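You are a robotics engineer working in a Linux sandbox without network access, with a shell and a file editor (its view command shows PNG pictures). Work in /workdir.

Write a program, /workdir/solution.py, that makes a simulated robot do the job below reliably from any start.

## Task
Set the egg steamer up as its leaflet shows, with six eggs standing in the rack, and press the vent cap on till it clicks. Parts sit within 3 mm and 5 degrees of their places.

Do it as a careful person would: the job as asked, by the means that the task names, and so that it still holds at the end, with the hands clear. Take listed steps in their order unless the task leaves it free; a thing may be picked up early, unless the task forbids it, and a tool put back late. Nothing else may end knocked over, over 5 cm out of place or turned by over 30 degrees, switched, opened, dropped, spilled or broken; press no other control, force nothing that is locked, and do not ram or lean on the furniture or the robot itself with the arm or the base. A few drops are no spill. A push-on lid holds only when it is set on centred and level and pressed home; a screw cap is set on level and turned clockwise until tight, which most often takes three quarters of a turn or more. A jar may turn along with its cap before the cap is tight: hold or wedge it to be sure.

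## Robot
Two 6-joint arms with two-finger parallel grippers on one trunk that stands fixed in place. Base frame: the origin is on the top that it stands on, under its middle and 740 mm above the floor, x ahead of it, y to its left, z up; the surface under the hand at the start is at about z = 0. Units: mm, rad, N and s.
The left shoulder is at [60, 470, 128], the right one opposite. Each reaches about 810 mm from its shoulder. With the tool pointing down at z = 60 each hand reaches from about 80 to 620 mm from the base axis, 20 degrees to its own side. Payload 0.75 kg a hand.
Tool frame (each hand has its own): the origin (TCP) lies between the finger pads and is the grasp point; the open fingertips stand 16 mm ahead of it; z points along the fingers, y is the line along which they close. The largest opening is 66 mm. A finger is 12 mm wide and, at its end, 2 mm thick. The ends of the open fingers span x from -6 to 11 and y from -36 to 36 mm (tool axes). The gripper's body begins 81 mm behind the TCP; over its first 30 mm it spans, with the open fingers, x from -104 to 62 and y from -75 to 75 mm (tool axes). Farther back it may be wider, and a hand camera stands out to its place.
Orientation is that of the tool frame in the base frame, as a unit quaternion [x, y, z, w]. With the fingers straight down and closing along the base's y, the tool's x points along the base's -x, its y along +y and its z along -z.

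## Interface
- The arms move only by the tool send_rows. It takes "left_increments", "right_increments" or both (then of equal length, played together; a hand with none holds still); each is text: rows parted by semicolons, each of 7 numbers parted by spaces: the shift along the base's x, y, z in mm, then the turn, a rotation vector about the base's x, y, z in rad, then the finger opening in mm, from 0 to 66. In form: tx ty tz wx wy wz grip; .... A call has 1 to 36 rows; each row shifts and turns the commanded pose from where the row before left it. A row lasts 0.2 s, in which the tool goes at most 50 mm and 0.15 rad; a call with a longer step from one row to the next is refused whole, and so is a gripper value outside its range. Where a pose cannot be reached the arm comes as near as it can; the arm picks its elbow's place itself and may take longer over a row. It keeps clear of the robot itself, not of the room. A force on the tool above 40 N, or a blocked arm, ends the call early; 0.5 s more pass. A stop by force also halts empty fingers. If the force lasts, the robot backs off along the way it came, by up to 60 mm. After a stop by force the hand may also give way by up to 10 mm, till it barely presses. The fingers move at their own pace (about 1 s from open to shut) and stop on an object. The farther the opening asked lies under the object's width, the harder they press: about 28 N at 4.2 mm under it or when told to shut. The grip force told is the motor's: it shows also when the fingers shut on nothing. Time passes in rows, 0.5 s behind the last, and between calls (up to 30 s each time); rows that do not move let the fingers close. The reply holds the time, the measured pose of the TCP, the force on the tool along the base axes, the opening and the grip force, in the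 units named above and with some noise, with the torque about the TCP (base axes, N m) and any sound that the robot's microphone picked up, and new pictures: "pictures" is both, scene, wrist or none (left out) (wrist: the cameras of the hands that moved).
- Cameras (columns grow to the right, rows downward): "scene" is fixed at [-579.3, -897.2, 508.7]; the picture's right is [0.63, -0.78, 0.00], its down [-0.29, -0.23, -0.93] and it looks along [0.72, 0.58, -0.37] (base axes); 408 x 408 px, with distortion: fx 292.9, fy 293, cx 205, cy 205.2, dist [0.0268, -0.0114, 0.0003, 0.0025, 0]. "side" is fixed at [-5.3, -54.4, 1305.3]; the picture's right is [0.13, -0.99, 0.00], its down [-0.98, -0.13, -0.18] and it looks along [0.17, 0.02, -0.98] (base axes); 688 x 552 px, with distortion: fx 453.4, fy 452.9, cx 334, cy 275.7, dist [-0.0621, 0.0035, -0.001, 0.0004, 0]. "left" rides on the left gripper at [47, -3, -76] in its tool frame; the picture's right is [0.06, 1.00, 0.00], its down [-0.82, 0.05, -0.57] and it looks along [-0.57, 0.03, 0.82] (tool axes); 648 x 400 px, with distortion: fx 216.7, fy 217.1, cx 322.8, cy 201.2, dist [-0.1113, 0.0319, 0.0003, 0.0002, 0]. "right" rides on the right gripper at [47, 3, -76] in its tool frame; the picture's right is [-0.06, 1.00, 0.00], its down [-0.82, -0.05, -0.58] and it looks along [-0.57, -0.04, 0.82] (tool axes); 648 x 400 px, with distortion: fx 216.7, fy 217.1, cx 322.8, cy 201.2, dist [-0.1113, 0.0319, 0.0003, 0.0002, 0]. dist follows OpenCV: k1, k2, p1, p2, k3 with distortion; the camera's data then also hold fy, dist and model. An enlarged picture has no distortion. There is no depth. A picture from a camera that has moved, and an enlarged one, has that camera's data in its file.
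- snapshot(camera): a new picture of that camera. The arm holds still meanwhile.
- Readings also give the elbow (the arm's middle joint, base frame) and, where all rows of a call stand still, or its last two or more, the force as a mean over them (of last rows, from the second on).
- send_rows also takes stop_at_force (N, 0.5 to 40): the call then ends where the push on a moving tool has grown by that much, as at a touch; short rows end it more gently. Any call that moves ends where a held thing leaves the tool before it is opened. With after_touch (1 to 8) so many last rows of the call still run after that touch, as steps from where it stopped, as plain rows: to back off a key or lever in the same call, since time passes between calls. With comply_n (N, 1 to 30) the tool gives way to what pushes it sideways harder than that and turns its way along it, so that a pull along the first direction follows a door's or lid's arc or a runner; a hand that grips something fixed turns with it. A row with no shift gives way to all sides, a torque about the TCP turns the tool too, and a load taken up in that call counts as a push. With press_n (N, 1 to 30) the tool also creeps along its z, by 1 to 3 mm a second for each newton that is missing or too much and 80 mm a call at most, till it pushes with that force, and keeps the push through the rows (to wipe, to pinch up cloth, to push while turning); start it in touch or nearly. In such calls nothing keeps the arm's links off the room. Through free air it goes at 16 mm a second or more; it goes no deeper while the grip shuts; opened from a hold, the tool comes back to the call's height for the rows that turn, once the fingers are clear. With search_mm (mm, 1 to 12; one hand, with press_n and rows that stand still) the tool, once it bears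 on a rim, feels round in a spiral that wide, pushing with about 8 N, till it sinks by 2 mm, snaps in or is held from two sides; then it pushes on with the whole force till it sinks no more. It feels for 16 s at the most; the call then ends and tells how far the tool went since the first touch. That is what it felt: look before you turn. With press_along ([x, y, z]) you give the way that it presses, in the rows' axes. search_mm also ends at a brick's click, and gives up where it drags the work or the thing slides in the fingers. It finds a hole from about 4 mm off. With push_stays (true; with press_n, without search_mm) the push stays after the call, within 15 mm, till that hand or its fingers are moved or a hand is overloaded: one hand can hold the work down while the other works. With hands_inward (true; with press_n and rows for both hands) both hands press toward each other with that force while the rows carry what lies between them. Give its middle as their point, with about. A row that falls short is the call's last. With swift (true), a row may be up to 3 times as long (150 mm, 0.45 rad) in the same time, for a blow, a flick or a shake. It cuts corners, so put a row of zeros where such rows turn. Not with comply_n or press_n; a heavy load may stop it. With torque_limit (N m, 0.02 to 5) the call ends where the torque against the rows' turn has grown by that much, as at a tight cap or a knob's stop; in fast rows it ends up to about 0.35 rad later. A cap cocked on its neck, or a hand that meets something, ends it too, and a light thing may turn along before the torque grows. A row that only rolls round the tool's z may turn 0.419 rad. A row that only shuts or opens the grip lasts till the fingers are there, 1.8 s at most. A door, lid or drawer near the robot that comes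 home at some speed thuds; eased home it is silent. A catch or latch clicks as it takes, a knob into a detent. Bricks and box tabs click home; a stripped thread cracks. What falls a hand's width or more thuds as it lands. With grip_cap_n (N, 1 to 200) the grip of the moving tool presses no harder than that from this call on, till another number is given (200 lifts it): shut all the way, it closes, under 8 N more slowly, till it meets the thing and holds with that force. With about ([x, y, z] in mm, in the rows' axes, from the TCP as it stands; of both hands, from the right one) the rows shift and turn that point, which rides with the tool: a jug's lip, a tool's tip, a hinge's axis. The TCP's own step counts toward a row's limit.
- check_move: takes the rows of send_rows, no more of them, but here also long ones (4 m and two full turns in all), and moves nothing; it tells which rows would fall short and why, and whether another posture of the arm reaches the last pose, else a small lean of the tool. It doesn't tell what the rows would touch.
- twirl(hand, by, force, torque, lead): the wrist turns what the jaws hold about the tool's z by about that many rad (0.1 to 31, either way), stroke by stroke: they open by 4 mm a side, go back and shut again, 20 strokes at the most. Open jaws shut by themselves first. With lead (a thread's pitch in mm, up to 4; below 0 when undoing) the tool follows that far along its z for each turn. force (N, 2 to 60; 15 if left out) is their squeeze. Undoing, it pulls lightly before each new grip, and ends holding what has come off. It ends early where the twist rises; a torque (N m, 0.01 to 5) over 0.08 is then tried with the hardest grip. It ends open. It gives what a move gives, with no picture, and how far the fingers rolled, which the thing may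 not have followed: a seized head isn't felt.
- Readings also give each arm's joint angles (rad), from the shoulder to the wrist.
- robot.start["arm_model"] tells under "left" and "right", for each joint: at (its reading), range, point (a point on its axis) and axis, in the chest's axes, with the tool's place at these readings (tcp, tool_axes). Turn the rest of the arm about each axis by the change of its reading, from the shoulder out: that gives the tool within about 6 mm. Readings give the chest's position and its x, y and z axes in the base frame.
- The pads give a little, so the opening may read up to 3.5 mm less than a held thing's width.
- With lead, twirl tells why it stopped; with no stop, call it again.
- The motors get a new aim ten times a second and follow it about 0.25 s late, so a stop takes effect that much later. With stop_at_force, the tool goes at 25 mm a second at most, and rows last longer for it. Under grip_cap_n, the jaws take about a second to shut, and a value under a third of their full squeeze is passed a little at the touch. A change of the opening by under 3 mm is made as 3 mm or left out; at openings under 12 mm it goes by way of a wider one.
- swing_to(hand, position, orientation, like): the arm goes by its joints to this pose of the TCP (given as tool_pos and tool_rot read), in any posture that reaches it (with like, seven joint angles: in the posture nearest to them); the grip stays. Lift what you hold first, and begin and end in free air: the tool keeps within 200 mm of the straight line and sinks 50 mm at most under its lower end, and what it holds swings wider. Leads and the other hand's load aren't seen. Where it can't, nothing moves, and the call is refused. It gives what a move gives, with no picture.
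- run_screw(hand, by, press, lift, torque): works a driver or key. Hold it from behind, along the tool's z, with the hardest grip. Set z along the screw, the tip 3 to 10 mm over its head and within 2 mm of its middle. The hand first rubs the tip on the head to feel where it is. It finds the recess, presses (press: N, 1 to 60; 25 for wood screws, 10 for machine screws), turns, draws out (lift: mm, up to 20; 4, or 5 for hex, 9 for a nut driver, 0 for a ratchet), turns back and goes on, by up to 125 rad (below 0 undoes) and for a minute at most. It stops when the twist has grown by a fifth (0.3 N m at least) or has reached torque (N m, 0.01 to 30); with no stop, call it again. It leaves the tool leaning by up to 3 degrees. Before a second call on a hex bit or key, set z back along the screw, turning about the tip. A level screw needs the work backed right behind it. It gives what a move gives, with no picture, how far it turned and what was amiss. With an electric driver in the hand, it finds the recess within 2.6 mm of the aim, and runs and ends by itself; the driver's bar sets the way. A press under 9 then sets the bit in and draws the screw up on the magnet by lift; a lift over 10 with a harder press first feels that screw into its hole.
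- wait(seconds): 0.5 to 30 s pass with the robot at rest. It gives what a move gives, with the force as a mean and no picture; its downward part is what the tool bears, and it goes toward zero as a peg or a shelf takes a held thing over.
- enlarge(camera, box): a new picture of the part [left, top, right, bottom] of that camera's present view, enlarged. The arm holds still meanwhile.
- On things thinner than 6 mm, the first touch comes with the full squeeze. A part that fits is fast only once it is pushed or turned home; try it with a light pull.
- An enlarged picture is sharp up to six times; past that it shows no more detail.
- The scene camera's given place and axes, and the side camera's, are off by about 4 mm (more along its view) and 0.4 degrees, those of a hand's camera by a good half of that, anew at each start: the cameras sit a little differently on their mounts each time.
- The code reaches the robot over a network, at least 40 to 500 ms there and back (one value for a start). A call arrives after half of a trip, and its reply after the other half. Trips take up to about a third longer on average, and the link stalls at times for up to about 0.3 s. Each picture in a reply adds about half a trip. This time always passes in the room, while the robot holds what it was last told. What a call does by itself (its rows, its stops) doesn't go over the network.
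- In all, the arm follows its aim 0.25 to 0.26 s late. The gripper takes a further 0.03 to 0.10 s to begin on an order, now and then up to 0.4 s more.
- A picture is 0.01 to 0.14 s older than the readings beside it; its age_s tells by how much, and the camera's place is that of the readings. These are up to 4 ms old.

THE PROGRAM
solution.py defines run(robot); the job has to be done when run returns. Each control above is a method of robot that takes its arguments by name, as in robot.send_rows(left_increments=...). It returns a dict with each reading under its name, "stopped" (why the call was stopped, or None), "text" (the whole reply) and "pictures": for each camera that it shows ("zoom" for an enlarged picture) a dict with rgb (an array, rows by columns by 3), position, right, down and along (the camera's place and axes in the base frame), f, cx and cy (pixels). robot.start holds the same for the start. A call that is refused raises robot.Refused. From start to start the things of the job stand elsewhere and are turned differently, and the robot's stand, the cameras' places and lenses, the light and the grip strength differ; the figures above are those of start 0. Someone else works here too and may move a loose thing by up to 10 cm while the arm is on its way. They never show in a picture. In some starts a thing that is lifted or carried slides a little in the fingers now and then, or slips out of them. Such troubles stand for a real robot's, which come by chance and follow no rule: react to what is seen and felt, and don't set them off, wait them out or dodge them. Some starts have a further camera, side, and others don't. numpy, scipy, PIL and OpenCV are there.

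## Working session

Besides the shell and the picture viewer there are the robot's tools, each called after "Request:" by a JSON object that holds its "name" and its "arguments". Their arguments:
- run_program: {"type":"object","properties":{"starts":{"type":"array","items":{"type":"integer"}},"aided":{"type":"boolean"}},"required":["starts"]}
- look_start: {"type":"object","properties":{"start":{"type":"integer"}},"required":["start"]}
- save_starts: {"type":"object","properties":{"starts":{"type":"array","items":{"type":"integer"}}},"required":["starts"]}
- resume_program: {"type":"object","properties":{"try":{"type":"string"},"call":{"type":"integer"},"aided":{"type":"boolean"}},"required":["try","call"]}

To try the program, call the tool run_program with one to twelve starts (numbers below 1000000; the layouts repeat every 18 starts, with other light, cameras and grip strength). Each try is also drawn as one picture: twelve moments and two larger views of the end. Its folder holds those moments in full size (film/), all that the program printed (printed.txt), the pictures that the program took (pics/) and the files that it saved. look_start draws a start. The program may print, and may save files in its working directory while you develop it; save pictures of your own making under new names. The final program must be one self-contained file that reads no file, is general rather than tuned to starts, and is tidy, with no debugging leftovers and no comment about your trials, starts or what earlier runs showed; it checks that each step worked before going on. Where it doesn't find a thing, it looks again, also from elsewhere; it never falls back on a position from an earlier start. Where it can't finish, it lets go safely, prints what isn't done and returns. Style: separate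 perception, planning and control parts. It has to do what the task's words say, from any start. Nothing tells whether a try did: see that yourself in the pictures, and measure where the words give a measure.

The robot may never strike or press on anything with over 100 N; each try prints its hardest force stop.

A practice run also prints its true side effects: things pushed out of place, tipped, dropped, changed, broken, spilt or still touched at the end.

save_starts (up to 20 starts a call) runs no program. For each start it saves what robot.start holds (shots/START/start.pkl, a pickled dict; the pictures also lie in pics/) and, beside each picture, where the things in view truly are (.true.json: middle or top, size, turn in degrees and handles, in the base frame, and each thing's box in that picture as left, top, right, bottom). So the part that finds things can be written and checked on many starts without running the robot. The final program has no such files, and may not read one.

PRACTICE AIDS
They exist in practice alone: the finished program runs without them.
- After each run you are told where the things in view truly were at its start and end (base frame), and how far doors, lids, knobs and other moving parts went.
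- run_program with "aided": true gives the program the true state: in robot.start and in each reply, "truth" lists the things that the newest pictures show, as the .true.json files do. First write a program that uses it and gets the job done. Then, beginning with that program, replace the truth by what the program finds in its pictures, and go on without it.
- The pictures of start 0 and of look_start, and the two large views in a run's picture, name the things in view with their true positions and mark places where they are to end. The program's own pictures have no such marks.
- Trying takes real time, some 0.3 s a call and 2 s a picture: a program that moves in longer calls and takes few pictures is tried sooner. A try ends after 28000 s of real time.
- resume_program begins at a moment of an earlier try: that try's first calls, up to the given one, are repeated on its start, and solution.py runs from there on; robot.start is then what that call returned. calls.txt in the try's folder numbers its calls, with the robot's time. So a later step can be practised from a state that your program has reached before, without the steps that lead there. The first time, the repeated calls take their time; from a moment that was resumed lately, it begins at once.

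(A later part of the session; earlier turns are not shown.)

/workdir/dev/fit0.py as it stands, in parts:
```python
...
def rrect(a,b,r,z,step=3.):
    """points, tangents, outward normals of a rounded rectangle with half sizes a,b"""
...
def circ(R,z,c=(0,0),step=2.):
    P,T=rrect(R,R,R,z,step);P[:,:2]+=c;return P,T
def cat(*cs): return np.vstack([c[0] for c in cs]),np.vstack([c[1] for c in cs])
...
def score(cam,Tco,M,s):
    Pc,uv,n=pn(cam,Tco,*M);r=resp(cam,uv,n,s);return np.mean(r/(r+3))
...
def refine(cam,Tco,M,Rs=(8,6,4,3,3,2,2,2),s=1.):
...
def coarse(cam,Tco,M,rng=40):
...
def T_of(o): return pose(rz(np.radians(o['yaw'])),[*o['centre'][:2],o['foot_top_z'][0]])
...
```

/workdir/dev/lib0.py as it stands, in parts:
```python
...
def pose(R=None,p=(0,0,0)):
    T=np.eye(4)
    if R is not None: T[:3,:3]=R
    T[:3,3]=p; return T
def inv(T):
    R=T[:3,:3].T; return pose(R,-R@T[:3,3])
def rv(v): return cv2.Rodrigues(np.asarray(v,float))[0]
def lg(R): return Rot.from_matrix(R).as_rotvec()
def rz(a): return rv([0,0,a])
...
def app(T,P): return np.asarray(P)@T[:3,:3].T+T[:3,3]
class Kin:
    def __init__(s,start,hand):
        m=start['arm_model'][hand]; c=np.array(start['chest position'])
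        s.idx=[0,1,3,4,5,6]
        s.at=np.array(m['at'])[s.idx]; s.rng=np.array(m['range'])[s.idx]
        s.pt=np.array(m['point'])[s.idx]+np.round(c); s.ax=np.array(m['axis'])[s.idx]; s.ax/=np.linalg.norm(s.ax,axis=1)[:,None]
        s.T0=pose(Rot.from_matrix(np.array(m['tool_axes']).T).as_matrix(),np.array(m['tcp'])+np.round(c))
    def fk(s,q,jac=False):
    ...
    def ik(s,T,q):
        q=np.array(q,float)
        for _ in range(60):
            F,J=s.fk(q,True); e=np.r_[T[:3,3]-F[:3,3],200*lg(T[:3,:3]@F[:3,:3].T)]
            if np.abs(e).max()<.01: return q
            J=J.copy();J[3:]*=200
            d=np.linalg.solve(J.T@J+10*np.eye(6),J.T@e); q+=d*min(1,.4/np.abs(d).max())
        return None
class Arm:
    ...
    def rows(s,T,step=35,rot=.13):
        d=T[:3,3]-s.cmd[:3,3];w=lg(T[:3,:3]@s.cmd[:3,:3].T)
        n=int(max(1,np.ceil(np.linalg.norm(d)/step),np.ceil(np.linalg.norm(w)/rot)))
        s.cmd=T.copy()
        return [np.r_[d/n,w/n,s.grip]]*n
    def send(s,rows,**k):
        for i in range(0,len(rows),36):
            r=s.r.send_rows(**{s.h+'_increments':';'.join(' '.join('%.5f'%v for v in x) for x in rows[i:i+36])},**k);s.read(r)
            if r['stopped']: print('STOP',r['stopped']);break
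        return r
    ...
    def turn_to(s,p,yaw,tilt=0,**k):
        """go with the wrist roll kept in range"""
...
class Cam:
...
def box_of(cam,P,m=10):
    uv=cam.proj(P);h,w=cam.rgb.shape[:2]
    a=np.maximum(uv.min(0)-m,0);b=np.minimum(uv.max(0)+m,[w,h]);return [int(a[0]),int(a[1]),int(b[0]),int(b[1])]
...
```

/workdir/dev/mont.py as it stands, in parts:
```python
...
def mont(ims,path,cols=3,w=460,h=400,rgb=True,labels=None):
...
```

```bash
cd /workdir; cat > tmp/t5.py <<'E'
import sys;sys.path.insert(0,'dev')
from fit0 import *;from mont import *
np.set_printoptions(suppress=True,linewidth=200,precision=2)
H6=[(x,y) for x in(-59,0,59) for y in(-29,29)]
MOD={'steamer base':cat(rrect(104.5,74.5,40,51),rrect(100.3,70.3,35.8,51),rrect(97.75,67.75,33.2,46.5),rrect(85.75,55.75,21.2,40),rrect(70,40,20.3,20.3)),
'water dish':cat(rrect(84.5,54.5,20.5,19),rrect(82.3,52.3,18.3,19)),
'egg rack':cat(rrect(93,63,29.8,3),*[circ(18.7,3,c) for c in H6]),
'clear collar':cat(rrect(99.5,69.5,36,60),rrect(96.5,66.5,33,60)),
'upper tier':cat(rrect(101.5,71.5,37.8,15),*[circ(25.15,7.8,c) for c in[(-50,0),(50,0)]],*[circ(3.8,7.9,(x,y)) for x in(-16,16) for y in(-46,46)])}
run=sys.argv[1]
L,am=pickle.load(open(f'runs/{run}/log.pkl','rb'))
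out=[]
for l in L:
    c=Cam(l['zoom']);M=MOD[l['name']];To=T_of(l['o'])
    if l['name']=='steamer base': To=To@pose(None,[0,2,0])
    T0=coarse(c,inv(c.T)@To,M,60)
    T=max([refine(c,T0,M,Rs) for Rs in((8,6,4,3,3,2,2,2),(16,12,8,6,4,3,2,2))],key=lambda T:score(c,T,M,1.))
    Tc=To@inv(T); Tt=Tc@inv(c.T)@l['T']
    e=np.r_[Tt[:3,3]-l['T'][:3,3],np.degrees(lg(Tt[:3,:3]@l['T'][:3,:3].T))]
    out.append(dict(l,zoom=None,Tco=T,Tcam=c.T,To=To,Tt=Tt,sc=score(c,T,M,1.)))
    print(l['cam'][0],l['name'][-5:],'%11s'%l['tag'],'%.2f'%score(c,T,M,1.),e,l['q'])
pickle.dump((out,am),open(f'tmp/err_{run}.pkl','wb'))
E
python3 tmp/t5.py 007_start12 > tmp/o1 & python3 tmp/t5.py 007_start3 > tmp/o2; wait; cat tmp/o1
```

```text
l  rack        look 0.83 [ 5.04  4.47  0.59  3.61 -0.99 -0.25] [ 0.55  0.24  1.45  0.02  1.46 -0.02]
l  rack  (0, 0, -1) 0.82 [ 5.2   4.59  0.48  3.53 -0.92 -0.31] [ 0.55  0.24  1.46  0.02  1.44 -0.02]
l  rack  (0, 0, -1) 0.82 [ 4.85  4.18  0.51  3.56 -0.99 -0.37] [ 0.55  0.24  1.48  0.02  1.41 -0.01]
l  rack  (0, 0, -1) 0.81 [ 4.92  4.47  0.59  3.52 -0.98 -0.44] [ 0.55  0.25  1.5   0.02  1.39 -0.01]
l  rack   (0, 0, 1) 0.82 [ 5.21  4.4   0.36  3.55 -0.88 -0.43] [ 0.55  0.25  1.5   0.02  1.4  -0.01]
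l  rack   (0, 0, 1) 0.82 [ 5.18  4.39  0.47  3.58 -0.93 -0.38] [ 0.55  0.25  1.48  0.02  1.43 -0.01]
l  rack   (0, 0, 1) 0.83 [ 5.06  4.49  0.43  3.5  -0.96 -0.31] [ 0.55  0.25  1.46  0.02  1.45 -0.01]
l  rack   (1, 0, 0) 0.82 [ 5.16  4.31  0.23  3.57 -0.91 -0.25] [ 0.55  0.26  1.43  0.02  1.46 -0.01]
l  rack   (1, 0, 0) 0.79 [ 5.21  4.34  0.27  3.55 -0.81 -0.2 ] [ 0.54  0.28  1.39  0.02  1.48 -0.02]
l  rack   (1, 0, 0) 0.77 [ 5.56  4.32  0.29  3.54 -0.73 -0.18] [ 0.53  0.31  1.35  0.02  1.48 -0.03]
l  rack  (-1, 0, 0) 0.79 [ 4.98  4.14  0.46  3.59 -0.86 -0.23] [ 0.53  0.31  1.38  0.02  1.48 -0.03]
l  rack  (-1, 0, 0) 0.81 [ 5.33  4.17  0.37  3.62 -0.79 -0.26] [ 0.54  0.29  1.4   0.02  1.48 -0.02]
l  rack  (-1, 0, 0) 0.83 [ 5.08  4.44  0.32  3.55 -0.97 -0.3 ] [ 0.55  0.26  1.44  0.02  1.46 -0.01]
l  rack   (0, 1, 0) 0.83 [ 4.85  4.3   0.59  3.58 -0.97 -0.33] [ 0.54  0.25  1.46  0.02  1.45 -0.02]
l  rack   (0, 1, 0) 0.83 [ 4.92  4.48  0.64  3.64 -0.99 -0.36] [ 0.52  0.23  1.49  0.02  1.45 -0.04]
l  rack   (0, 1, 0) 0.83 [ 5.11  4.45  0.6   3.64 -0.82 -0.35] [ 0.51  0.21  1.5   0.02  1.44 -0.06]
l  rack  (0, -1, 0) 0.83 [ 5.08  4.62  0.68  3.6  -0.9  -0.35] [ 0.52  0.21  1.5   0.02  1.44 -0.05]
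l  rack  (0, -1, 0) 0.84 [ 5.05  4.7   0.33  3.54 -0.97 -0.29] [ 0.54  0.21  1.49  0.02  1.45 -0.03]
l  rack  (0, -1, 0) 0.83 [ 4.99  4.15  0.73  3.61 -1.06 -0.25] [ 0.55  0.23  1.46  0.02  1.45 -0.01]
l  rack        look 0.81 [ 5.21  3.52  2.65  2.46 -1.56 -0.86] [ 0.77 -0.1   2.   -0.35  0.96  0.91]
l  rack        look 0.84 [ 6.26 -1.78  1.61  3.18 -1.72  0.14] [ 0.73  0.16  1.44 -0.17  1.56 -1.75]
l  rack        look 0.85 [ 3.88  5.52  0.45  3.36 -1.21  0.  ] [ 0.58  0.12  1.49 -0.02  1.47  0.44]
l  rack        look 0.74 [ 0.11  1.39  5.89  2.34 -2.75  0.29] [ 0.93  0.41  1.16 -0.41  1.8   2.05]
l  rack        look 0.71 [-0.    4.85  0.19  3.45 -0.72 -0.66] [0.48 0.25 1.57 0.04 1.34 1.35]
l  rack        look 0.85 [ 6.45  0.26 -0.49  3.75 -0.61  0.19] [ 0.49  0.18  1.35  0.09  1.62 -1.36]
l  rack        look 0.81 [ 2.42  1.67 -4.01  3.4   0.49 -1.18] [ 0.25 -0.02  1.88  0.44  1.16 -1.27]
l  rack        look 0.84 [ 6.83 -0.52  0.12  3.71 -0.88  0.07] [ 0.56  0.2   1.39  0.02  1.58 -1.5 ]
l  rack        look 0.84 [ 2.98  4.43  0.    3.88 -0.75  0.06] [0.47 0.52 1.05 0.1  1.8  0.38]
l  rack        look 0.74 [ 0.03  3.62  1.05  3.26 -1.    0.04] [ 0.56  0.2   1.4  -0.01  1.56  1.91]
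l  rack        look 0.79 [ 4.52  3.99  3.38  2.54 -1.8  -0.58] [ 0.79 -0.02  1.85 -0.33  1.14  1.09]
l  rack        look 0.81 [ 3.83  5.03  2.83  2.8  -1.65 -0.26] [ 0.73  0.04  1.69 -0.22  1.3   1.09]
l  rack        look 0.84 [ 5.03  2.59  0.8   3.68 -1.03  0.84] [ 0.56  0.54  0.82  0.01  1.99 -0.05]
l  rack        look 0.83 [ 5.25  3.02 -1.38  3.59 -0.25 -0.51] [ 0.43  0.01  1.71  0.17  1.27 -0.75]
l  base        look 0.69 [ 8.53  1.75 -0.51  1.92 -2.78  0.76] [ 1.29  0.29  1.28 -0.03  1.42  0.3 ]
l  base        look 0.61 [ 5.32  3.7   0.    1.89 -3.08  1.05] [ 1.29  0.5   0.97 -0.05  1.67  1.18]
l  base        look 0.67 [14.22  6.06  4.77 -0.34 -1.33  1.95] [ 1.3   0.64  0.57 -0.02  1.97 -1.22]
l  base        look 0.68 [ 1.63 -2.07  2.96  4.47 -3.3   0.67] [ 1.03  0.21  1.35  0.3   1.44 -1.04]
l  base        look 0.74 [ 8.34 -0.64 -1.67  2.36 -2.67  0.63] [ 1.22  0.37  1.2   0.08  1.48 -0.54]
l  base        look 0.54 [-2.38  2.7  -2.82  0.18 -5.82  1.56] [ 1.48  0.26  1.41 -0.31  1.33  1.14]
l  dish        look 0.70 [ 2.76  5.53  2.27  3.52 -1.69 -0.33] [ 0.72 -0.41  2.19  0.17  1.08 -0.48]
l  dish        look 0.82 [ 8.11  5.76  0.44  2.89 -1.68 -0.07] [ 0.85 -0.11  1.83  0.01  1.4   0.24]
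l  dish        look 0.67 [ 5.74 10.68 -2.11  1.84 -1.51  0.31] [ 0.65 -0.21  1.83  0.17  1.49 -1.11]
l  dish        look 0.79 [ 9.55 -0.16  1.45  2.71 -2.32  0.26] [ 0.98 -0.03  1.68 -0.08  1.57 -1.05]
l  dish        look 0.62 [-11.11 -11.12  16.07   7.84  -6.88   0.24] [ 0.82 -0.24  1.83  0.04  1.46 -0.22]
l  dish        look 0.81 [ 9.15  3.6   1.24  2.98 -2.05  0.26] [ 0.89  0.1   1.53 -0.01  1.67 -0.19]
r  tier        look 0.75 [-2.48 -3.1  -0.57  0.58  0.17 -1.77] [ 0.55  0.36  1.28  0.02  1.51 -0.02]
r  tier  (0, 0, -1) 0.75 [-2.22 -3.   -0.35  0.56  0.25 -1.77] [ 0.55  0.36  1.28  0.02  1.49 -0.02]
r  tier  (0, 0, -1) 0.74 [-2.37 -2.72 -0.62  0.49  0.25 -1.72] [ 0.55  0.36  1.31  0.02  1.46 -0.02]
r  tier  (0, 0, -1) 0.73 [-2.03 -2.18 -0.65  0.37  0.31 -1.75] [ 0.55  0.36  1.34  0.02  1.44 -0.02]
r  tier   (0, 0, 1) 0.75 [-2.61 -2.32 -0.62  0.39  0.14 -1.71] [ 0.55  0.36  1.33  0.02  1.45 -0.01]
r  tier   (0, 0, 1) 0.75 [-2.29 -2.43 -0.74  0.42  0.24 -1.72] [ 0.55  0.36  1.31  0.02  1.48 -0.01]
r  tier   (0, 0, 1) 0.75 [-2.25 -3.09 -0.51  0.54  0.22 -1.75] [ 0.55  0.37  1.28  0.02  1.51 -0.01]
r  tier   (1, 0, 0) 0.73 [-2.55 -3.58 -0.69  0.67  0.15 -1.8 ] [ 0.54  0.39  1.23  0.02  1.53 -0.02]
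r  tier   (1, 0, 0) 0.72 [-2.66 -3.54 -0.64  0.7   0.01 -1.86] [ 0.53  0.41  1.19  0.02  1.54 -0.03]
r  tier   (1, 0, 0) 0.70 [-3.21 -3.62 -0.39  0.74 -0.03 -1.74] [ 0.53  0.44  1.15  0.02  1.55 -0.03]
r  tier  (-1, 0, 0) 0.71 [-2.66 -3.25 -0.68  0.58  0.03 -1.85] [ 0.53  0.44  1.18  0.02  1.54 -0.03]
r  tier  (-1, 0, 0) 0.72 [-2.48 -3.16 -0.59  0.58  0.08 -1.86] [ 0.54  0.42  1.21  0.02  1.53 -0.02]
r  tier  (-1, 0, 0) 0.75 [-2.15 -2.87 -0.5   0.53  0.23 -1.79] [ 0.55  0.39  1.25  0.02  1.52 -0.01]
r  tier   (0, 1, 0) 0.75 [-1.77 -2.83 -0.46  0.54  0.31 -1.74] [0.57 0.39 1.25 0.02 1.52 0.  ]
r  tier   (0, 1, 0) 0.75 [-1.73 -3.53  0.11  0.61  0.36 -1.76] [0.58 0.39 1.23 0.02 1.52 0.02]
r  tier   (0, 1, 0) 0.73 [-1.6  -3.54  0.42  0.68  0.29 -1.79] [0.59 0.41 1.2  0.02 1.53 0.03]
r  tier  (0, -1, 0) 0.74 [-1.62 -3.32  0.33  0.64  0.3  -1.77] [0.58 0.41 1.21 0.02 1.53 0.02]
r  tier  (0, -1, 0) 0.75 [-2.21 -3.18 -0.19  0.63  0.14 -1.74] [0.56 0.4  1.24 0.02 1.53 0.01]
r  tier  (0, -1, 0) 0.75 [-2.37 -3.1  -0.35  0.56  0.14 -1.76] [ 0.55  0.39  1.26  0.02  1.52 -0.01]
r  tier        look 0.73 [-2.32 -6.05 -0.24  1.05 -0.54 -1.57] [ 0.63  0.34  1.31 -0.06  1.54 -1.71]
r  tier        look 0.77 [-2.34 -4.8   0.04  0.85  0.08 -1.87] [ 0.55  0.49  1.02  0.02  1.73 -0.  ]
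r  tier        look 0.79 [-1.62 -4.89  0.04  0.94  0.24 -1.84] [0.54 0.43 1.07 0.03 1.71 0.32]
r  tier        look 0.70 [-2.05 -4.45 -0.56  0.59 -0.44 -1.56] [ 0.63  0.36  1.4  -0.04  1.43 -1.65]
r  tier        look 0.81 [-2.18 -4.4  -3.19 -0.43  0.58 -1.6 ] [ 0.21  0.59  0.81  0.41  1.96 -1.94]
r  tier        look 0.77 [-1.5  -9.98  2.65  1.93 -0.33 -1.73] [ 0.75  0.43  1.   -0.19  1.81 -1.31]
r  tier        look 0.75 [-2.2  -6.71 -0.45  1.3  -0.   -1.8 ] [0.41 0.42 1.01 0.16 1.78 1.28]
r  tier        look 0.73 [-3.07  0.29  2.72 -1.8   0.08 -1.67] [ 0.34  0.28  1.41  0.3   1.47 -1.54]
r  tier        look 0.75 [-3.27 -5.78  3.9  -0.69  0.06 -1.62] [ 0.31  0.26  1.31  0.28  1.59 -1.46]
r  tier        look 0.74 [-2.94 -5.27  0.88  0.97 -0.24 -1.82] [ 0.58  0.67  0.78 -0.01  1.9  -0.15]
r  tier        look 0.70 [ 0.28 -5.58  1.23  1.53  0.27 -1.62] [ 0.57  0.35  1.2  -0.04  1.62  1.85]
r  tier        look 0.72 [-0.7   2.6  -2.15 -0.4  -0.8  -1.69] [ 0.86  0.63  0.83 -0.39  1.93  2.08]
r  tier        look 0.73 [-2.65 -6.59  2.    1.36 -0.48 -1.63] [ 0.69  0.52  1.01 -0.13  1.76 -0.92]
r  tier        look 0.74 [-0.4   3.3  -1.92 -0.58 -0.63 -1.68] [ 0.88  0.52  0.96 -0.38  1.84  1.97]
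r  base        look 0.78 [-3.09 -1.09 -0.79 -0.48 -0.42 -1.09] [ 1.22  0.18  1.51  0.07  1.24 -0.25]
r  base        look 0.70 [-0.99 -2.4  -1.13 -0.74 -0.25 -0.97] [ 1.05  0.36  1.26  0.3   1.5  -1.39]
r  base        look 0.77 [-3.76  0.86 -0.8  -0.6  -0.7  -1.2 ] [ 1.29  0.38  1.12 -0.04  1.58  0.66]
r  base        look 0.76 [-1.24 -1.79 -0.85 -0.7  -0.27 -1.05] [ 1.11  0.31  1.25  0.2   1.51 -1.08]
r  base        look 0.81 [-3.86  0.34 -0.91 -0.67 -0.7  -1.24] [1.26 0.42 0.98 0.01 1.7  0.26]
r ollar        look 0.53 [-10.89  -2.26   2.67  -0.4   -3.7   -1.36] [ 0.75 -0.13  1.81  0.09  1.49 -1.46]
r ollar        look 0.71 [ -4.19 -16.19  -4.94   4.24  -0.23  -1.46] [ 0.64 -0.5   2.07  0.15  1.33 -0.48]
r ollar        look 0.70 [-1.97  0.23  0.83 -0.17 -0.02 -1.2 ] [ 1.01 -0.58  2.14 -0.15  1.28  0.49]
r ollar        look 0.51 [-24.57 -19.95   0.75   4.03  -8.48  -2.43] [ 0.89 -0.08  1.75 -0.04  1.54 -0.9 ]
r ollar        look 0.68 [-0.6   3.78  0.59 -0.55 -0.59 -1.41] [ 1.18 -0.12  1.85 -0.32  1.5   1.87]
r ollar        look 0.54 [  4.13 -10.24   4.68   2.57   2.49  -0.13] [ 0.82 -0.12  1.82  0.02  1.46 -0.46]
```

```bash
cd /workdir; cat > tmp/t6.py <<'E'
import sys;sys.path.insert(0,'dev')
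from fit0 import *
from scipy.optimize import least_squares
np.set_printoptions(suppress=True,linewidth=200,precision=2)
def X(v): return pose(rv(v[3:]),v[:3])
for run in('007_start12','007_start3'):
  out,am=pickle.load(open(f'tmp/err_{run}.pkl','rb'))
  for h in('left','right'):
    K=Kin(dict(arm_model=am,**{'chest position':[0,0,128]}),h)
    D=[l for l in out if l['cam']==h and l['sc']>.72]
    D=[l for i,l in enumerate(D) if l['tag']=='look' or i%4==0]
    names=sorted({l['name'] for l in D})
    for l in D:
        q=K.ik(l['T'],l['q']);l['qq']=q;T,J=K.fk(q,True)
        # gravity torque proxies
        a2=q[1]+.196;a3=q[1]+q[2]
        w=T[:3,3]-T[:3,2]*110
        l['g']=np.array([np.cross(J[3:,i],-np.cross(J[3:,i],np.cross(J[:3,i],J[3:,i]))*0)[2] for i in range(6)])
        Jw=J[:3]+np.cross(J[3:].T,w-T[:3,3]).T
        l['g']=-Jw[2]/400; l['g'][1]+=.5*np.sin(a2)
    for mode in ('dq+cam','dq+cam+g','dq+cam+g+geo'):
        def res(x,raw=False):
            r=[]
            for l in D:
                dq=x[:6].copy()
                if '+g' in mode: dq[[1,2,3,4]]+=x[12:16]*l['g'][[1,2,3,4]]
                T=K.fk(l['qq']+dq)
                if 'geo' in mode: T=X(x[16:22])@T
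                Tc=T@X(x[6:12])@inv(l['T'])@l['Tcam'];k=22+3*names.index(l['name'])
                To=l['To']@pose(rz(x[k+2]),[x[k],x[k+1],0]);E=Tc@l['Tco']
                r.append(np.r_[(E[:3,3]-To[:3,3]),np.degrees(lg(E[:3,:3]@To[:3,:3].T))])
            r=np.array(r)
            if raw: return r
            sg=np.r_[[.06]*6,[8]*3,[.01]*3,[.02]*4,[5]*3,[.01]*3,[.4,.4,.006]*len(names)]
            return np.r_[(r/[.5,.5,.7,.25,.25,.1]).ravel(),x/sg]
        s=least_squares(res,np.zeros(22+3*len(names)),loss='soft_l1');x=s.x;r=res(x,True)
        print(run,h,mode,len(D),'rms',np.sqrt((r**2).mean(0)),'med',np.median(abs(r),0));print('    dq',np.degrees(x[:6]),'cam',x[6:9],np.degrees(x[9:12]),'g',np.degrees(x[12:16]),'geo',x[16:19],np.degrees(x[19:22]))
E
python3 tmp/t6.py
```

```text
007_start12 left dq+cam 22 rms [0.27 0.38 0.59 0.11 0.13 0.03] med [0.17 0.25 0.37 0.11 0.08 0.02]
    dq [ 0.92  0.58 -0.5  -3.4   0.84  1.21] cam [-1.14  3.57 -1.5 ] [ 0.02  0.15 -0.03] g [-0. -0.  0. -0.] geo [-0. -0.  0.] [-0. -0.  0.]
007_start12 left dq+cam+g 22 rms [0.28 0.22 0.33 0.15 0.13 0.02] med [0.1  0.15 0.24 0.14 0.09 0.02]
    dq [ 0.94  1.23 -1.08 -3.36  0.88  1.26] cam [-0.93  3.55 -1.87] [-0.    0.14 -0.03] g [-0.38  0.52 -1.77 -0.33] geo [-0. -0. -0.] [-0. -0. -0.]
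007_start12 left dq+cam+g+geo 22 rms [0.12 0.09 0.19 0.08 0.08 0.02] med [0.06 0.07 0.11 0.07 0.06 0.01]
    dq [ 0.76 -0.09 -0.17 -3.26  0.76  1.31] cam [-0.57  3.71 -0.63] [ 0.05  0.07 -0.03] g [ 0.01  0.35  0.21 -0.27] geo [ 1.23 -2.17 -1.32] [ 0.32  0.09 -0.19]
007_start12 right dq+cam 20 rms [0.25 1.08 1.25 1.06 0.35 0.07] med [0.14 0.26 0.42 0.79 0.19 0.04]
    dq [ 0.01  0.07  0.09 -0.18  0.02  1.16] cam [ 1.52  0.93 -0.85] [-0.05 -0.05  0.03] g [-0. -0. -0.  0.] geo [-0.  0.  0.] [0. 0. 0.]
007_start12 right dq+cam+g 20 rms [0.27 0.93 1.26 0.97 0.34 0.07] med [0.19 0.18 0.4  0.74 0.19 0.04]
    dq [-0.01 -0.88 -0.37 -0.12  0.07  1.28] cam [1.14 0.76 2.09] [-0.11  0.03  0.03] g [0.31 0.92 3.5  0.35] geo [ 0. -0.  0.] [ 0.  0. -0.]
007_start12 right dq+cam+g+geo 20 rms [0.29 0.91 1.11 0.86 0.18 0.07] med [0.22 0.17 0.52 0.54 0.15 0.04]
    dq [-0.08  1.34 -0.64 -0.13  0.06  1.27] cam [ 0.41  0.64 -0.77] [-0.14  0.22  0.03] g [0.13 0.44 2.03 0.61] geo [-0.55  0.56  5.63] [ 1.26 -1.19 -0.04]
007_start3 left dq+cam 25 rms [0.12 0.16 0.23 0.11 0.12 0.02] med [0.1  0.1  0.13 0.1  0.08 0.01]
    dq [ 0.44 -0.25  0.51 -0.89 -1.1   0.9 ] cam [-1.78 -1.38 -3.84] [-0.16  0.14 -0.02] g [ 0. -0.  0. -0.] geo [-0. -0. -0.] [ 0. -0.  0.]
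007_start3 left dq+cam+g 25 rms [0.12 0.17 0.2  0.11 0.13 0.02] med [0.08 0.12 0.11 0.09 0.08 0.01]
    dq [ 0.44 -0.39  0.52 -0.89 -1.1   0.9 ] cam [-1.82 -1.37 -3.63] [-0.16  0.14 -0.02] g [0.07 0.03 0.34 0.15] geo [-0. -0. -0.] [0. 0. 0.]
007_start3 left dq+cam+g+geo 25 rms [0.12 0.15 0.16 0.09 0.11 0.02] med [0.08 0.12 0.1  0.07 0.07 0.01]
    dq [ 0.32 -0.42  0.22 -0.85 -1.12  0.8 ] cam [-1.76 -1.27 -3.06] [-0.12  0.14 -0.02] g [0.03 0.28 0.18 0.39] geo [-0.97 -0.15 -0.63] [0.2  0.11 0.09]
007_start3 right dq+cam 19 rms [0.4  0.79 1.22 1.11 0.4  0.07] med [0.2  0.21 0.58 0.79 0.27 0.05]
    dq [-0.26 -0.15  0.39  0.37 -0.65 -0.45] cam [ 0.75  0.19 -0.37] [-0.5   0.11 -0.01] g [-0. -0.  0. -0.] geo [-0.  0. -0.] [-0.  0.  0.]
007_start3 right dq+cam+g 19 rms [0.4  0.52 1.13 1.04 0.39 0.08] med [0.13 0.13 0.47 0.7  0.32 0.05]
    dq [-0.28 -1.04  0.64  0.36 -0.64 -0.4 ] cam [0.58 0.27 1.81] [-0.53  0.13 -0.01] g [ 0.32 -0.05  3.24  0.44] geo [-0.  0.  0.] [ 0.  0. -0.]
007_start3 right dq+cam+g+geo 19 rms [0.21 0.4  0.86 1.05 0.25 0.06] med [0.11 0.12 0.64 0.6  0.24 0.04]
    dq [-0.08 -1.   -0.07  0.05 -0.65 -0.29] cam [-0.55  0.69 -1.46] [-0.38  0.4  -0.01] g [ 1.17  0.27  0.78 -0.1 ] geo [-0.75  0.35  6.01] [ 1.41 -0.47 -0.08]
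```

```bash
cd /workdir
cat > tmp/t7.py <<'E'
import sys;sys.path.insert(0,'dev')
from fit0 import *
np.set_printoptions(suppress=True,linewidth=200,precision=1)
for run in('007_start12','007_start3'):
  out,am=pickle.load(open(f'tmp/err_{run}.pkl','rb'))
  for h in('left','right'):
    K=Kin(dict(arm_model=am,**{'chest position':[0,0,128]}),h)
    D=[l for l in out if l['cam']==h];prev=None;R=[];E=[]
    for l in D:
        q=K.ik(l['T'],l['q']);c=K.ik(l['cmd'],q);F=K.fk(l['q']);E.append(np.r_[F[:3,3]-l['T'][:3,3],1000*(q-l['q'])])
        T,J=K.fk(q,True);tau=J[:3].T@l['F']/1000+J[3:].T@l['tq']
        if prev is not None: R.append(np.r_[1000*(c-q),1000*(q-prev),tau])
        prev=q
    R=np.array(R);print(run,h,'fk err',np.std(E,0),np.mean(E,0))
    for j in range(6):
        p=R[R[:,6+j]>6];m=R[R[:,6+j]<-6]
        print(j,'+',np.percentile(p[:,j],[15,50,85]),'-',np.percentile(m[:,j],[15,50,85]),'tau %.2f %.2f'%(np.median(p[:,12+j]),np.median(m[:,12+j])),'corr %.2f'%np.corrcoef(R[:,j],R[:,12+j])[0,1],'slope %.1f'%np.polyfit(R[:,12+j],R[:,j],1)[0])
E
python3 tmp/t7.py; python3 -c "
import sys;sys.path.insert(0,'dev')
from lib0 import *;import os
np.set_printoptions(suppress=True,linewidth=200,precision=2)
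for h in('left','right'):
  M=[]
  for s in os.listdir('shots'):
    st=pickle.load(open(f'shots/{s}/start.pkl','rb'));T=pose(Rot.from_quat(st[h+'_tool_rot']).as_matrix(),st[h+'_tool_pos']);m=inv(T)@Cam(st['pictures'][h]).T;M.append(np.r_[m[:3,3],np.degrees(lg(m[:3,:3])),st[h+'_width']])
  print(np.mean(M,0),np.std(M,0))
"
```

```text
007_start12 left fk err [0.2 0.2 0.3 0.6 1.  1.3 0.8 1.2 1.2] [-0.  -0.1 -0.1 -0.3 -0.3  0.2  0.1 -0.  -0. ]
0 + [-3.4  4.2  8.2] - [-1.3  4.1  6. ] tau -0.10 0.00 corr 0.16 slope 3.3
1 + [-2.4  7.7 17.2] - [-20.1 -14.7   2.4] tau 0.70 -0.01 corr 0.11 slope 2.4
2 + [ 5.1 11.2 17.7] - [-13.3  -6.9  20.8] tau -2.77 2.66 corr -0.40 slope -2.5
3 + [-19.1 -14.6  -3.6] - [-17.2 -10.8  12.1] tau 0.07 0.06 corr -0.12 slope -10.6
4 + [-42.9  -7.3  -1.7] - [-29.8 -14.1  -8.9] tau 1.50 -1.59 corr 0.21 slope 1.9
5 + [ 3.1  9.1 12.4] - [-0.1  5.   8.4] tau -0.01 0.02 corr 0.23 slope 42.7
007_start12 right fk err [0.2 0.3 0.4 0.6 1.  1.3 1.  1.4 1. ] [-0.1  0.  -0.   0.   0.3 -0.5 -0.4  0.3 -0.1]
0 + [-3.3  6.5  8. ] - [2.3 6.5 8.6] tau -0.14 0.03 corr 0.08 slope 1.2
1 + [-4.1  8.1 15.8] - [-29.5 -16.7  -3.8] tau 1.07 -0.01 corr 0.27 slope 4.8
2 + [-15.2   1.3   7. ] - [-41.7 -16.4  -6.3] tau -2.21 3.14 corr -0.56 slope -3.9
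3 + [-20.5 -13.8  -4.2] - [-16.7 -13.6   8. ] tau -0.03 0.04 corr 0.21 slope 11.6
4 + [-22.    5.8  17. ] - [-18.3  -2.8  11.6] tau 2.05 -1.17 corr 0.32 slope 3.1
5 + [ 1.2  8.3 13.1] - [2.1 5.8 9.2] tau -0.01 0.02 corr -0.16 slope -48.0
007_start3 left fk err [0.3 0.2 0.4 0.6 1.  1.3 0.9 1.3 1.3] [ 0.   0.1  0.   0.   0.3 -0.3  0.3  0.4  0.1]
0 + [-0.7  6.4  9.5] - [0.7 3.3 6.8] tau -0.11 -0.13 corr -0.04 slope -0.6
1 + [-11.1   7.2  14.8] - [-23.1 -18.3  -3.8] tau 0.92 0.16 corr 0.17 slope 3.0
2 + [-2.1  8.9 13.5] - [-14.6  -5.5  25.5] tau -2.51 2.71 corr -0.33 slope -1.9
3 + [-17.9 -12.8  -3.4] - [-20.8 -11.3   9.8] tau 0.02 0.05 corr 0.30 slope 18.5
4 + [-32.8  -2.8   1.6] - [-26.9 -10.1  -1.9] tau 1.66 -1.64 corr 0.19 slope 1.7
5 + [ 3.1  6.9 11.9] - [-2.9  4.6  6.7] tau -0.01 -0.00 corr -0.11 slope -21.5
007_start3 right fk err [0.3 0.2 0.3 0.8 0.9 1.2 0.9 1.2 1.2] [ 0.1 -0.1 -0.1  0.3 -0.3  0.2  0.2 -0.3  0.2]
0 + [-4.5  8.3 11.6] - [ 3.8  5.6 13.6] tau -0.07 0.15 corr 0.36 slope 6.4
1 + [-7.7  2.1 12.4] - [-27.1 -17.4  -2.9] tau 1.14 -0.04 corr 0.16 slope 2.8
2 + [ 2.5  6.  17.3] - [-19.1  -7.8   4.8] tau -2.16 2.97 corr -0.41 slope -2.9
3 + [-22.6 -16.5  -7.8] - [-14.  -10.6  16.4] tau 0.04 0.05 corr 0.12 slope 7.7
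4 + [-29.   -5.5   2. ] - [-23.7  -8.6  -3.3] tau 1.90 -1.12 corr 0.18 slope 1.9
5 + [-0.2  6.7 11.4] - [-3.6  3.6  8.7] tau -0.03 0.01 corr -0.19 slope -47.5
[ 47.02  -2.83 -75.52 -28.07 -26.41  83.6   65.98] [0.39 0.3  0.14 0.07 0.07 0.07 0.06]
[ 46.91   2.77 -75.91 -26.84 -28.53  90.23  65.98] [0.98 0.83 0.15 0.07 0.08 0.06 0.06]
```

```bash
cd /workdir; cat > solution.py <<'E'
import sys; sys.path.insert(0,'/workdir/dev')
from lib0 import *
np.set_printoptions(suppress=True,linewidth=200,precision=1)
def run(robot):
    A={h:Arm(robot,h) for h in('left','right')};log=[]
    A['left'].turn_to([300,600,300],0.3)
    for h,s in(('right',-1),('left',1)):
      a=A[h];K=a.kin
      for p,yaw,tilt in(([250,0,150],-s*1.2,0),([240,s*420,200],0,0),([420,s*230,120],-s*.5,.4)):
        a.turn_to(p,yaw,tilt);c=K.ik(a.cmd,a.q);c0=c.copy()
        def go(dc,n=1,tag=''):
            nonlocal c
            c=c+dc;T=K.fk(c);rows=a.rows(T,step=max(.01,np.linalg.norm(T[:3,3]-a.cmd[:3,3])/n+.001));a.send(rows);q=K.ik(a.T,a.q)
            log.append((h,p,c.copy(),q,a.q,a.F,a.tq,tag));print(h[0],tag,1000*(c-c0),1000*(c-q))
        sg=np.array([1,-1,-1,1,1,1.])
        go(-.04*sg,3,'big-');go(.04*sg,3,'big+')
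        for k in range(3): go(.002*sg,1,'+')
        for k in range(8): go(-.004*sg,1,'-')
        go(-.03*sg,1,'fast-');go(0*sg,1,'0');go(.06*sg,8,'slow+');go(0*sg,1,'0');go(-.06*sg,8,'slow-');go(.06*sg,1,'fast+')
      a.turn_to([300,s*600,300],s*.3)
    # finger views
    L,R=A['left'],A['right']
    L.turn_to([300,130,250],-np.pi/2,0);R.turn_to([330,-150,230],np.pi/2+0,1.1)
    P=[]
    def shot(tag):
        r=R.send([np.r_[np.zeros(6),R.grip]],pictures='wrist');cam=Cam(r['pictures']['right'])
        pts=app(L.T,np.array([[x,y,z] for x in(-110,70) for y in(-80,80) for z in(-130,20)]))
        z=robot.enlarge(camera='right',box=box_of(cam,pts,5));P.append((tag,z['pictures']['zoom'],L.T.copy(),L.w,r['pictures']['right'],R.T.copy()))
    shot('a');L.grip=5;L.send([np.r_[np.zeros(6),5]]);shot('b');L.grip=66;L.turn_to([300,130,250],0,0);shot('c');L.turn_to([300,130,250],np.pi/2,0);shot('d')
    pickle.dump((log,P),open('log.pkl','wb'))
E
```

```text
(no output)
```

Request:
{"name": "run_program", "arguments": {"starts": [3], "aided": true}}

```text
start 3: the program crashed; ended at 30 s after 21 calls; force stops 0; side effects: none; picture: runs/008_start3/film.png
truly, at the start (base frame, mm): steamer base middle [283.0, 0.0, 26.0], turned -90.0 degrees; water dish middle [260.0, 190.0, 10.0], turned 178.0 degrees; egg rack middle [446.0, 257.0, 17.0], turned -91.0 degrees; clear collar middle [248.0, -240.0, 30.0], turned 74.0 degrees; upper tier middle [434.0, -246.0, 18.0], turned -89.0 degrees; omelette cup middle [107.0, -337.0, 13.0], turned 95.0 degrees; omelette cup middle [313.0, -444.0, 13.0], turned 70.0 degrees; steamer lid middle [455.0, 0.0, 32.0], turned -90.0 degrees; white egg middle [295.0, 464.0, 36.0], turned 2.0 degrees; white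 egg middle [354.0, 466.0, 36.0], turned 2.0 degrees; white egg middle [529.0, 426.0, 28.0], turned -26.0 degrees; white egg middle [279.0, 294.0, 28.0], turned 87.0 degrees; white egg middle [105.0, 274.0, 28.0], turned -37.0 degrees; white egg middle [201.0, 298.0, 28.0], turned -159.0 degrees; vent cap middle [300.0, -523.0, 8.0], turned -33.0 degrees; steamer leaflet middle [639.0, 0.0, 133.0], turned -90.0 degrees
truly, at the end (base frame, mm): steamer base middle [283.0, 0.0, 26.0], turned -90.0 degrees; water dish middle [260.0, 190.0, 10.0], turned 178.0 degrees; egg rack middle [446.0, 257.0, 17.0], turned -91.0 degrees; clear collar middle [248.0, -240.0, 30.0], turned 74.0 degrees; upper tier middle [434.0, -246.0, 18.0], turned -89.0 degrees; omelette cup middle [107.0, -337.0, 13.0], turned 95.0 degrees; omelette cup middle [313.0, -444.0, 13.0], turned 70.0 degrees; steamer lid middle [455.0, 0.0, 32.0], turned -90.0 degrees; white egg middle [295.0, 464.0, 36.0], turned 2.0 degrees; white egg middle [354.0, 466.0, 36.0], turned 2.0 degrees; white egg middle [529.0, 426.0, 28.0], turned -26.0 degrees; white egg middle [279.0, 294.0, 28.0], turned 87.0 degrees; white egg middle [105.0, 274.0, 28.0], turned -37.0 degrees; white egg middle [201.0, 298.0, 28.0], turned -159.0 degrees; vent cap middle [300.0, -523.0, 8.0], turned -33.0 degrees; funnel middle [425.0, 607.0, 61.0], turned -90.0 degrees
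g- [-40.  40.  40. -40. -40. -40.] [  6.1  14.7  -9.1 -19.4  -1.4   2.9]
r big+ [0. 0. 0. 0. 0. 0.] [  4.3 -19.6 -16.3 -12.5  -1.3   5.6]
r + [ 2. -2. -2.  2.  2.  2.] [  6.2 -18.7 -19.5 -12.2   0.1   4.7]
r + [ 4. -4. -4.  4.  4.  4.] [  6.  -20.7 -11.4 -12.6  -4.1   5.6]
r + [ 6. -6. -6.  6.  6.  6.] [  8.2 -23.   -9.9 -12.2  -4.2   6.7]
r - [ 2. -2. -2.  2.  2.  2.] [  4.9 -17.1  -5.3 -17.3  -5.1   3.4]
r - [-2.  2.  2. -2. -2. -2.] [  1.7 -13.   -4.8 -14.7  -3.    0.2]
r - [-6.  6.  6. -6. -6. -6.] [  4.4 -10.3   2.4 -21.3  -9.5   1.2]
r - [-10.  10.  10. -10. -10. -10.] [  2.6  -4.5   3.  -18.6  -9.2  -1.8]
r - [-14.  14.  14. -14. -14. -14.] [  4.5  -0.7   2.4 -20.8  -9.5   0. ]
r - [-18.  18.  18. -18. -18. -18.] [  4.6   3.6  -1.4 -17.9 -10.2   2.8]
r - [-22.  22.  22. -22. -22. -22.] [  4.8   6.9  -3.4 -19.1  -7.    1.2]
r - [-26.  26.  26. -26. -26. -26.] [  3.4  10.6  -3.8 -14.   -7.    6.6]
r fast- [-56.  56.  56. -56. -56. -56.] [  9.2   6.7   8.9 -20.6 -14.6   5.7]
r 0 [-56.  56.  56. -56. -56. -56.] [  9.6   7.4   5.9 -20.5 -12.3   8.8]
r slow+ [ 4. -4. -4.  4.  4.  4.] [  7.4 -22.4 -10.7 -11.9  -6.    8.7]
r 0 [ 4. -4. -4.  4.  4.  4.] [  8.  -21.7 -10.1 -13.5  -6.1   9.3]
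r slow- [-56.  56.  56. -56. -56. -56.] [  6.3   9.7  -7.8 -22.6  -4.4   5.3]
Traceback (most recent call last):
  File "solution.py", line 19, in run
    go(-.03*sg,1,'fast-');go(0*sg,1,'0');go(.06*sg,8,'slow+');go(0*sg,1,'0');go(-.06*sg,8,'slow-');go(.06*sg,1,'fast+')
                                                                                                   ~~^^^^^^^^^^^^^^^^^^
  File "solution.py", line 13, in go
    c=c+dc;T=K.fk(c);rows=a.rows(T,step=max(.01,np.linalg.norm(T[:3,3]-a.cmd[:3,3])/n+.001));a.send(rows);q=K.ik(a.T,a.q)
                                                                                             ~~~~~~^^^^^^
  File "/workdir/dev/lib0.py", line 54, in send
    r=s.r.send_rows(**{s.h+'_increments':';'.join(' '.join('%.5f'%v for v in x) for x in rows[i:i+36])},**k);s.read(r)
Refused: row 1 steps farther than a row can; nothing moved
```

```bash
cd /workdir; sed -i "s/step=max(.01,np.linalg.norm(T\[:3,3\]-a.cmd\[:3,3\])\/n+.001)/step=min(45,max(.01,np.linalg.norm(T[:3,3]-a.cmd[:3,3])\/n+.001))/; s/;print(h\[0\],tag,1000\*(c-c0),1000\*(c-q))//" solution.py; sed -i "s/for k in range(8): go(-.004\*sg,1,'-')/for k in range(12): go(-.004*sg,1,'-')\n        for k in range(12): go(.004*sg,1,'+')/" solution.py
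```

```text
(no output)
```

Request:
{"name": "run_program", "arguments": {"starts": [3]}}

```text
start 3: the program ran to its end; ended at 295 s after 232 calls; force stops 0; side effects: none; picture: runs/009_start3/film.png
truly, at the start (base frame, mm): steamer base middle [283.0, 0.0, 26.0], turned -90.0 degrees; water dish middle [260.0, 190.0, 10.0], turned 178.0 degrees; egg rack middle [446.0, 257.0, 17.0], turned -91.0 degrees; clear collar middle [248.0, -240.0, 30.0], turned 74.0 degrees; upper tier middle [434.0, -246.0, 18.0], turned -89.0 degrees; omelette cup middle [107.0, -337.0, 13.0], turned 95.0 degrees; omelette cup middle [313.0, -444.0, 13.0], turned 70.0 degrees; steamer lid middle [455.0, 0.0, 32.0], turned -90.0 degrees; white egg middle [295.0, 464.0, 36.0], turned 2.0 degrees; white egg middle [354.0, 466.0, 36.0], turned 2.0 degrees; white egg middle [529.0, 426.0, 28.0], turned -26.0 degrees; white egg middle [279.0, 294.0, 28.0], turned 87.0 degrees; white egg middle [105.0, 274.0, 28.0], turned -37.0 degrees; white egg middle [201.0, 298.0, 28.0], turned -159.0 degrees; vent cap middle [300.0, -523.0, 8.0], turned -33.0 degrees; steamer leaflet middle [639.0, 0.0, 133.0], turned -90.0 degrees
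truly, at the end (base frame, mm): steamer base middle [283.0, 0.0, 26.0], turned -90.0 degrees; water dish middle [260.0, 190.0, 10.0], turned 178.0 degrees; egg rack middle [446.0, 257.0, 17.0], turned -91.0 degrees; clear collar middle [248.0, -240.0, 30.0], turned 74.0 degrees; upper tier middle [434.0, -246.0, 18.0], turned -89.0 degrees; omelette cup middle [107.0, -337.0, 13.0], turned 95.0 degrees; omelette cup middle [313.0, -444.0, 13.0], turned 70.0 degrees; steamer lid middle [455.0, 0.0, 32.0], turned -90.0 degrees; white egg middle [295.0, 464.0, 36.0], turned 2.0 degrees; white egg middle [354.0, 466.0, 36.0], turned 2.0 degrees; white egg middle [529.0, 426.0, 28.0], turned -26.0 degrees; white egg middle [279.0, 294.0, 28.0], turned 87.0 degrees; white egg middle [105.0, 274.0, 28.0], turned -37.0 degrees; white egg middle [201.0, 298.0, 28.0], turned -159.0 degrees; vent cap middle [300.0, -523.0, 8.0], turned -33.0 degrees; steamer leaflet middle [639.0, 0.0, 133.0], turned -90.0 degrees
```

```bash
cd /workdir; cat > tmp/t8.py <<'E'
import sys;sys.path.insert(0,'dev')
from fit0 import *;from mont import *
log,P=pickle.load(open('runs/009_start3/log.pkl','rb'))
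n=len(log)//6;im=np.full((6*170,6*230,3),255,np.uint8)
for g in range(6):
    D=log[g*n:g*n+n];c=np.array([d[2] for d in D]);q=np.array([d[3] for d in D]);qr=np.array([d[4] for d in D])
    for j in range(6):
        for qq,col in((q,(255,0,0)),(qr,(0,0,255))):
            e=(c-qq)[:,j]*1000;e-=np.median(e)
            pts=np.c_[j*230+10+np.arange(n)*6,g*170+85-e*3.5].astype(np.int32);cv2.polylines(im,[pts],False,col,1,cv2.LINE_AA)
        for k in(-10,0,10): cv2.line(im,(j*230,g*170+85+k*35//10),(j*230+220,g*170+85+k*35//10),(200,200,200))
        for k in(1.5,4.5,16.5,28.5): cv2.line(im,(int(j*230+10+k*6),g*170),(int(j*230+10+k*6),g*170+160),(200,255,200))
cv2.imwrite('tmp/a.png',im)
mont([p[1]['rgb'] for p in P],'tmp/b.png',2,648,400)
E
python3 tmp/t8.py
```

```text
(no output)
```

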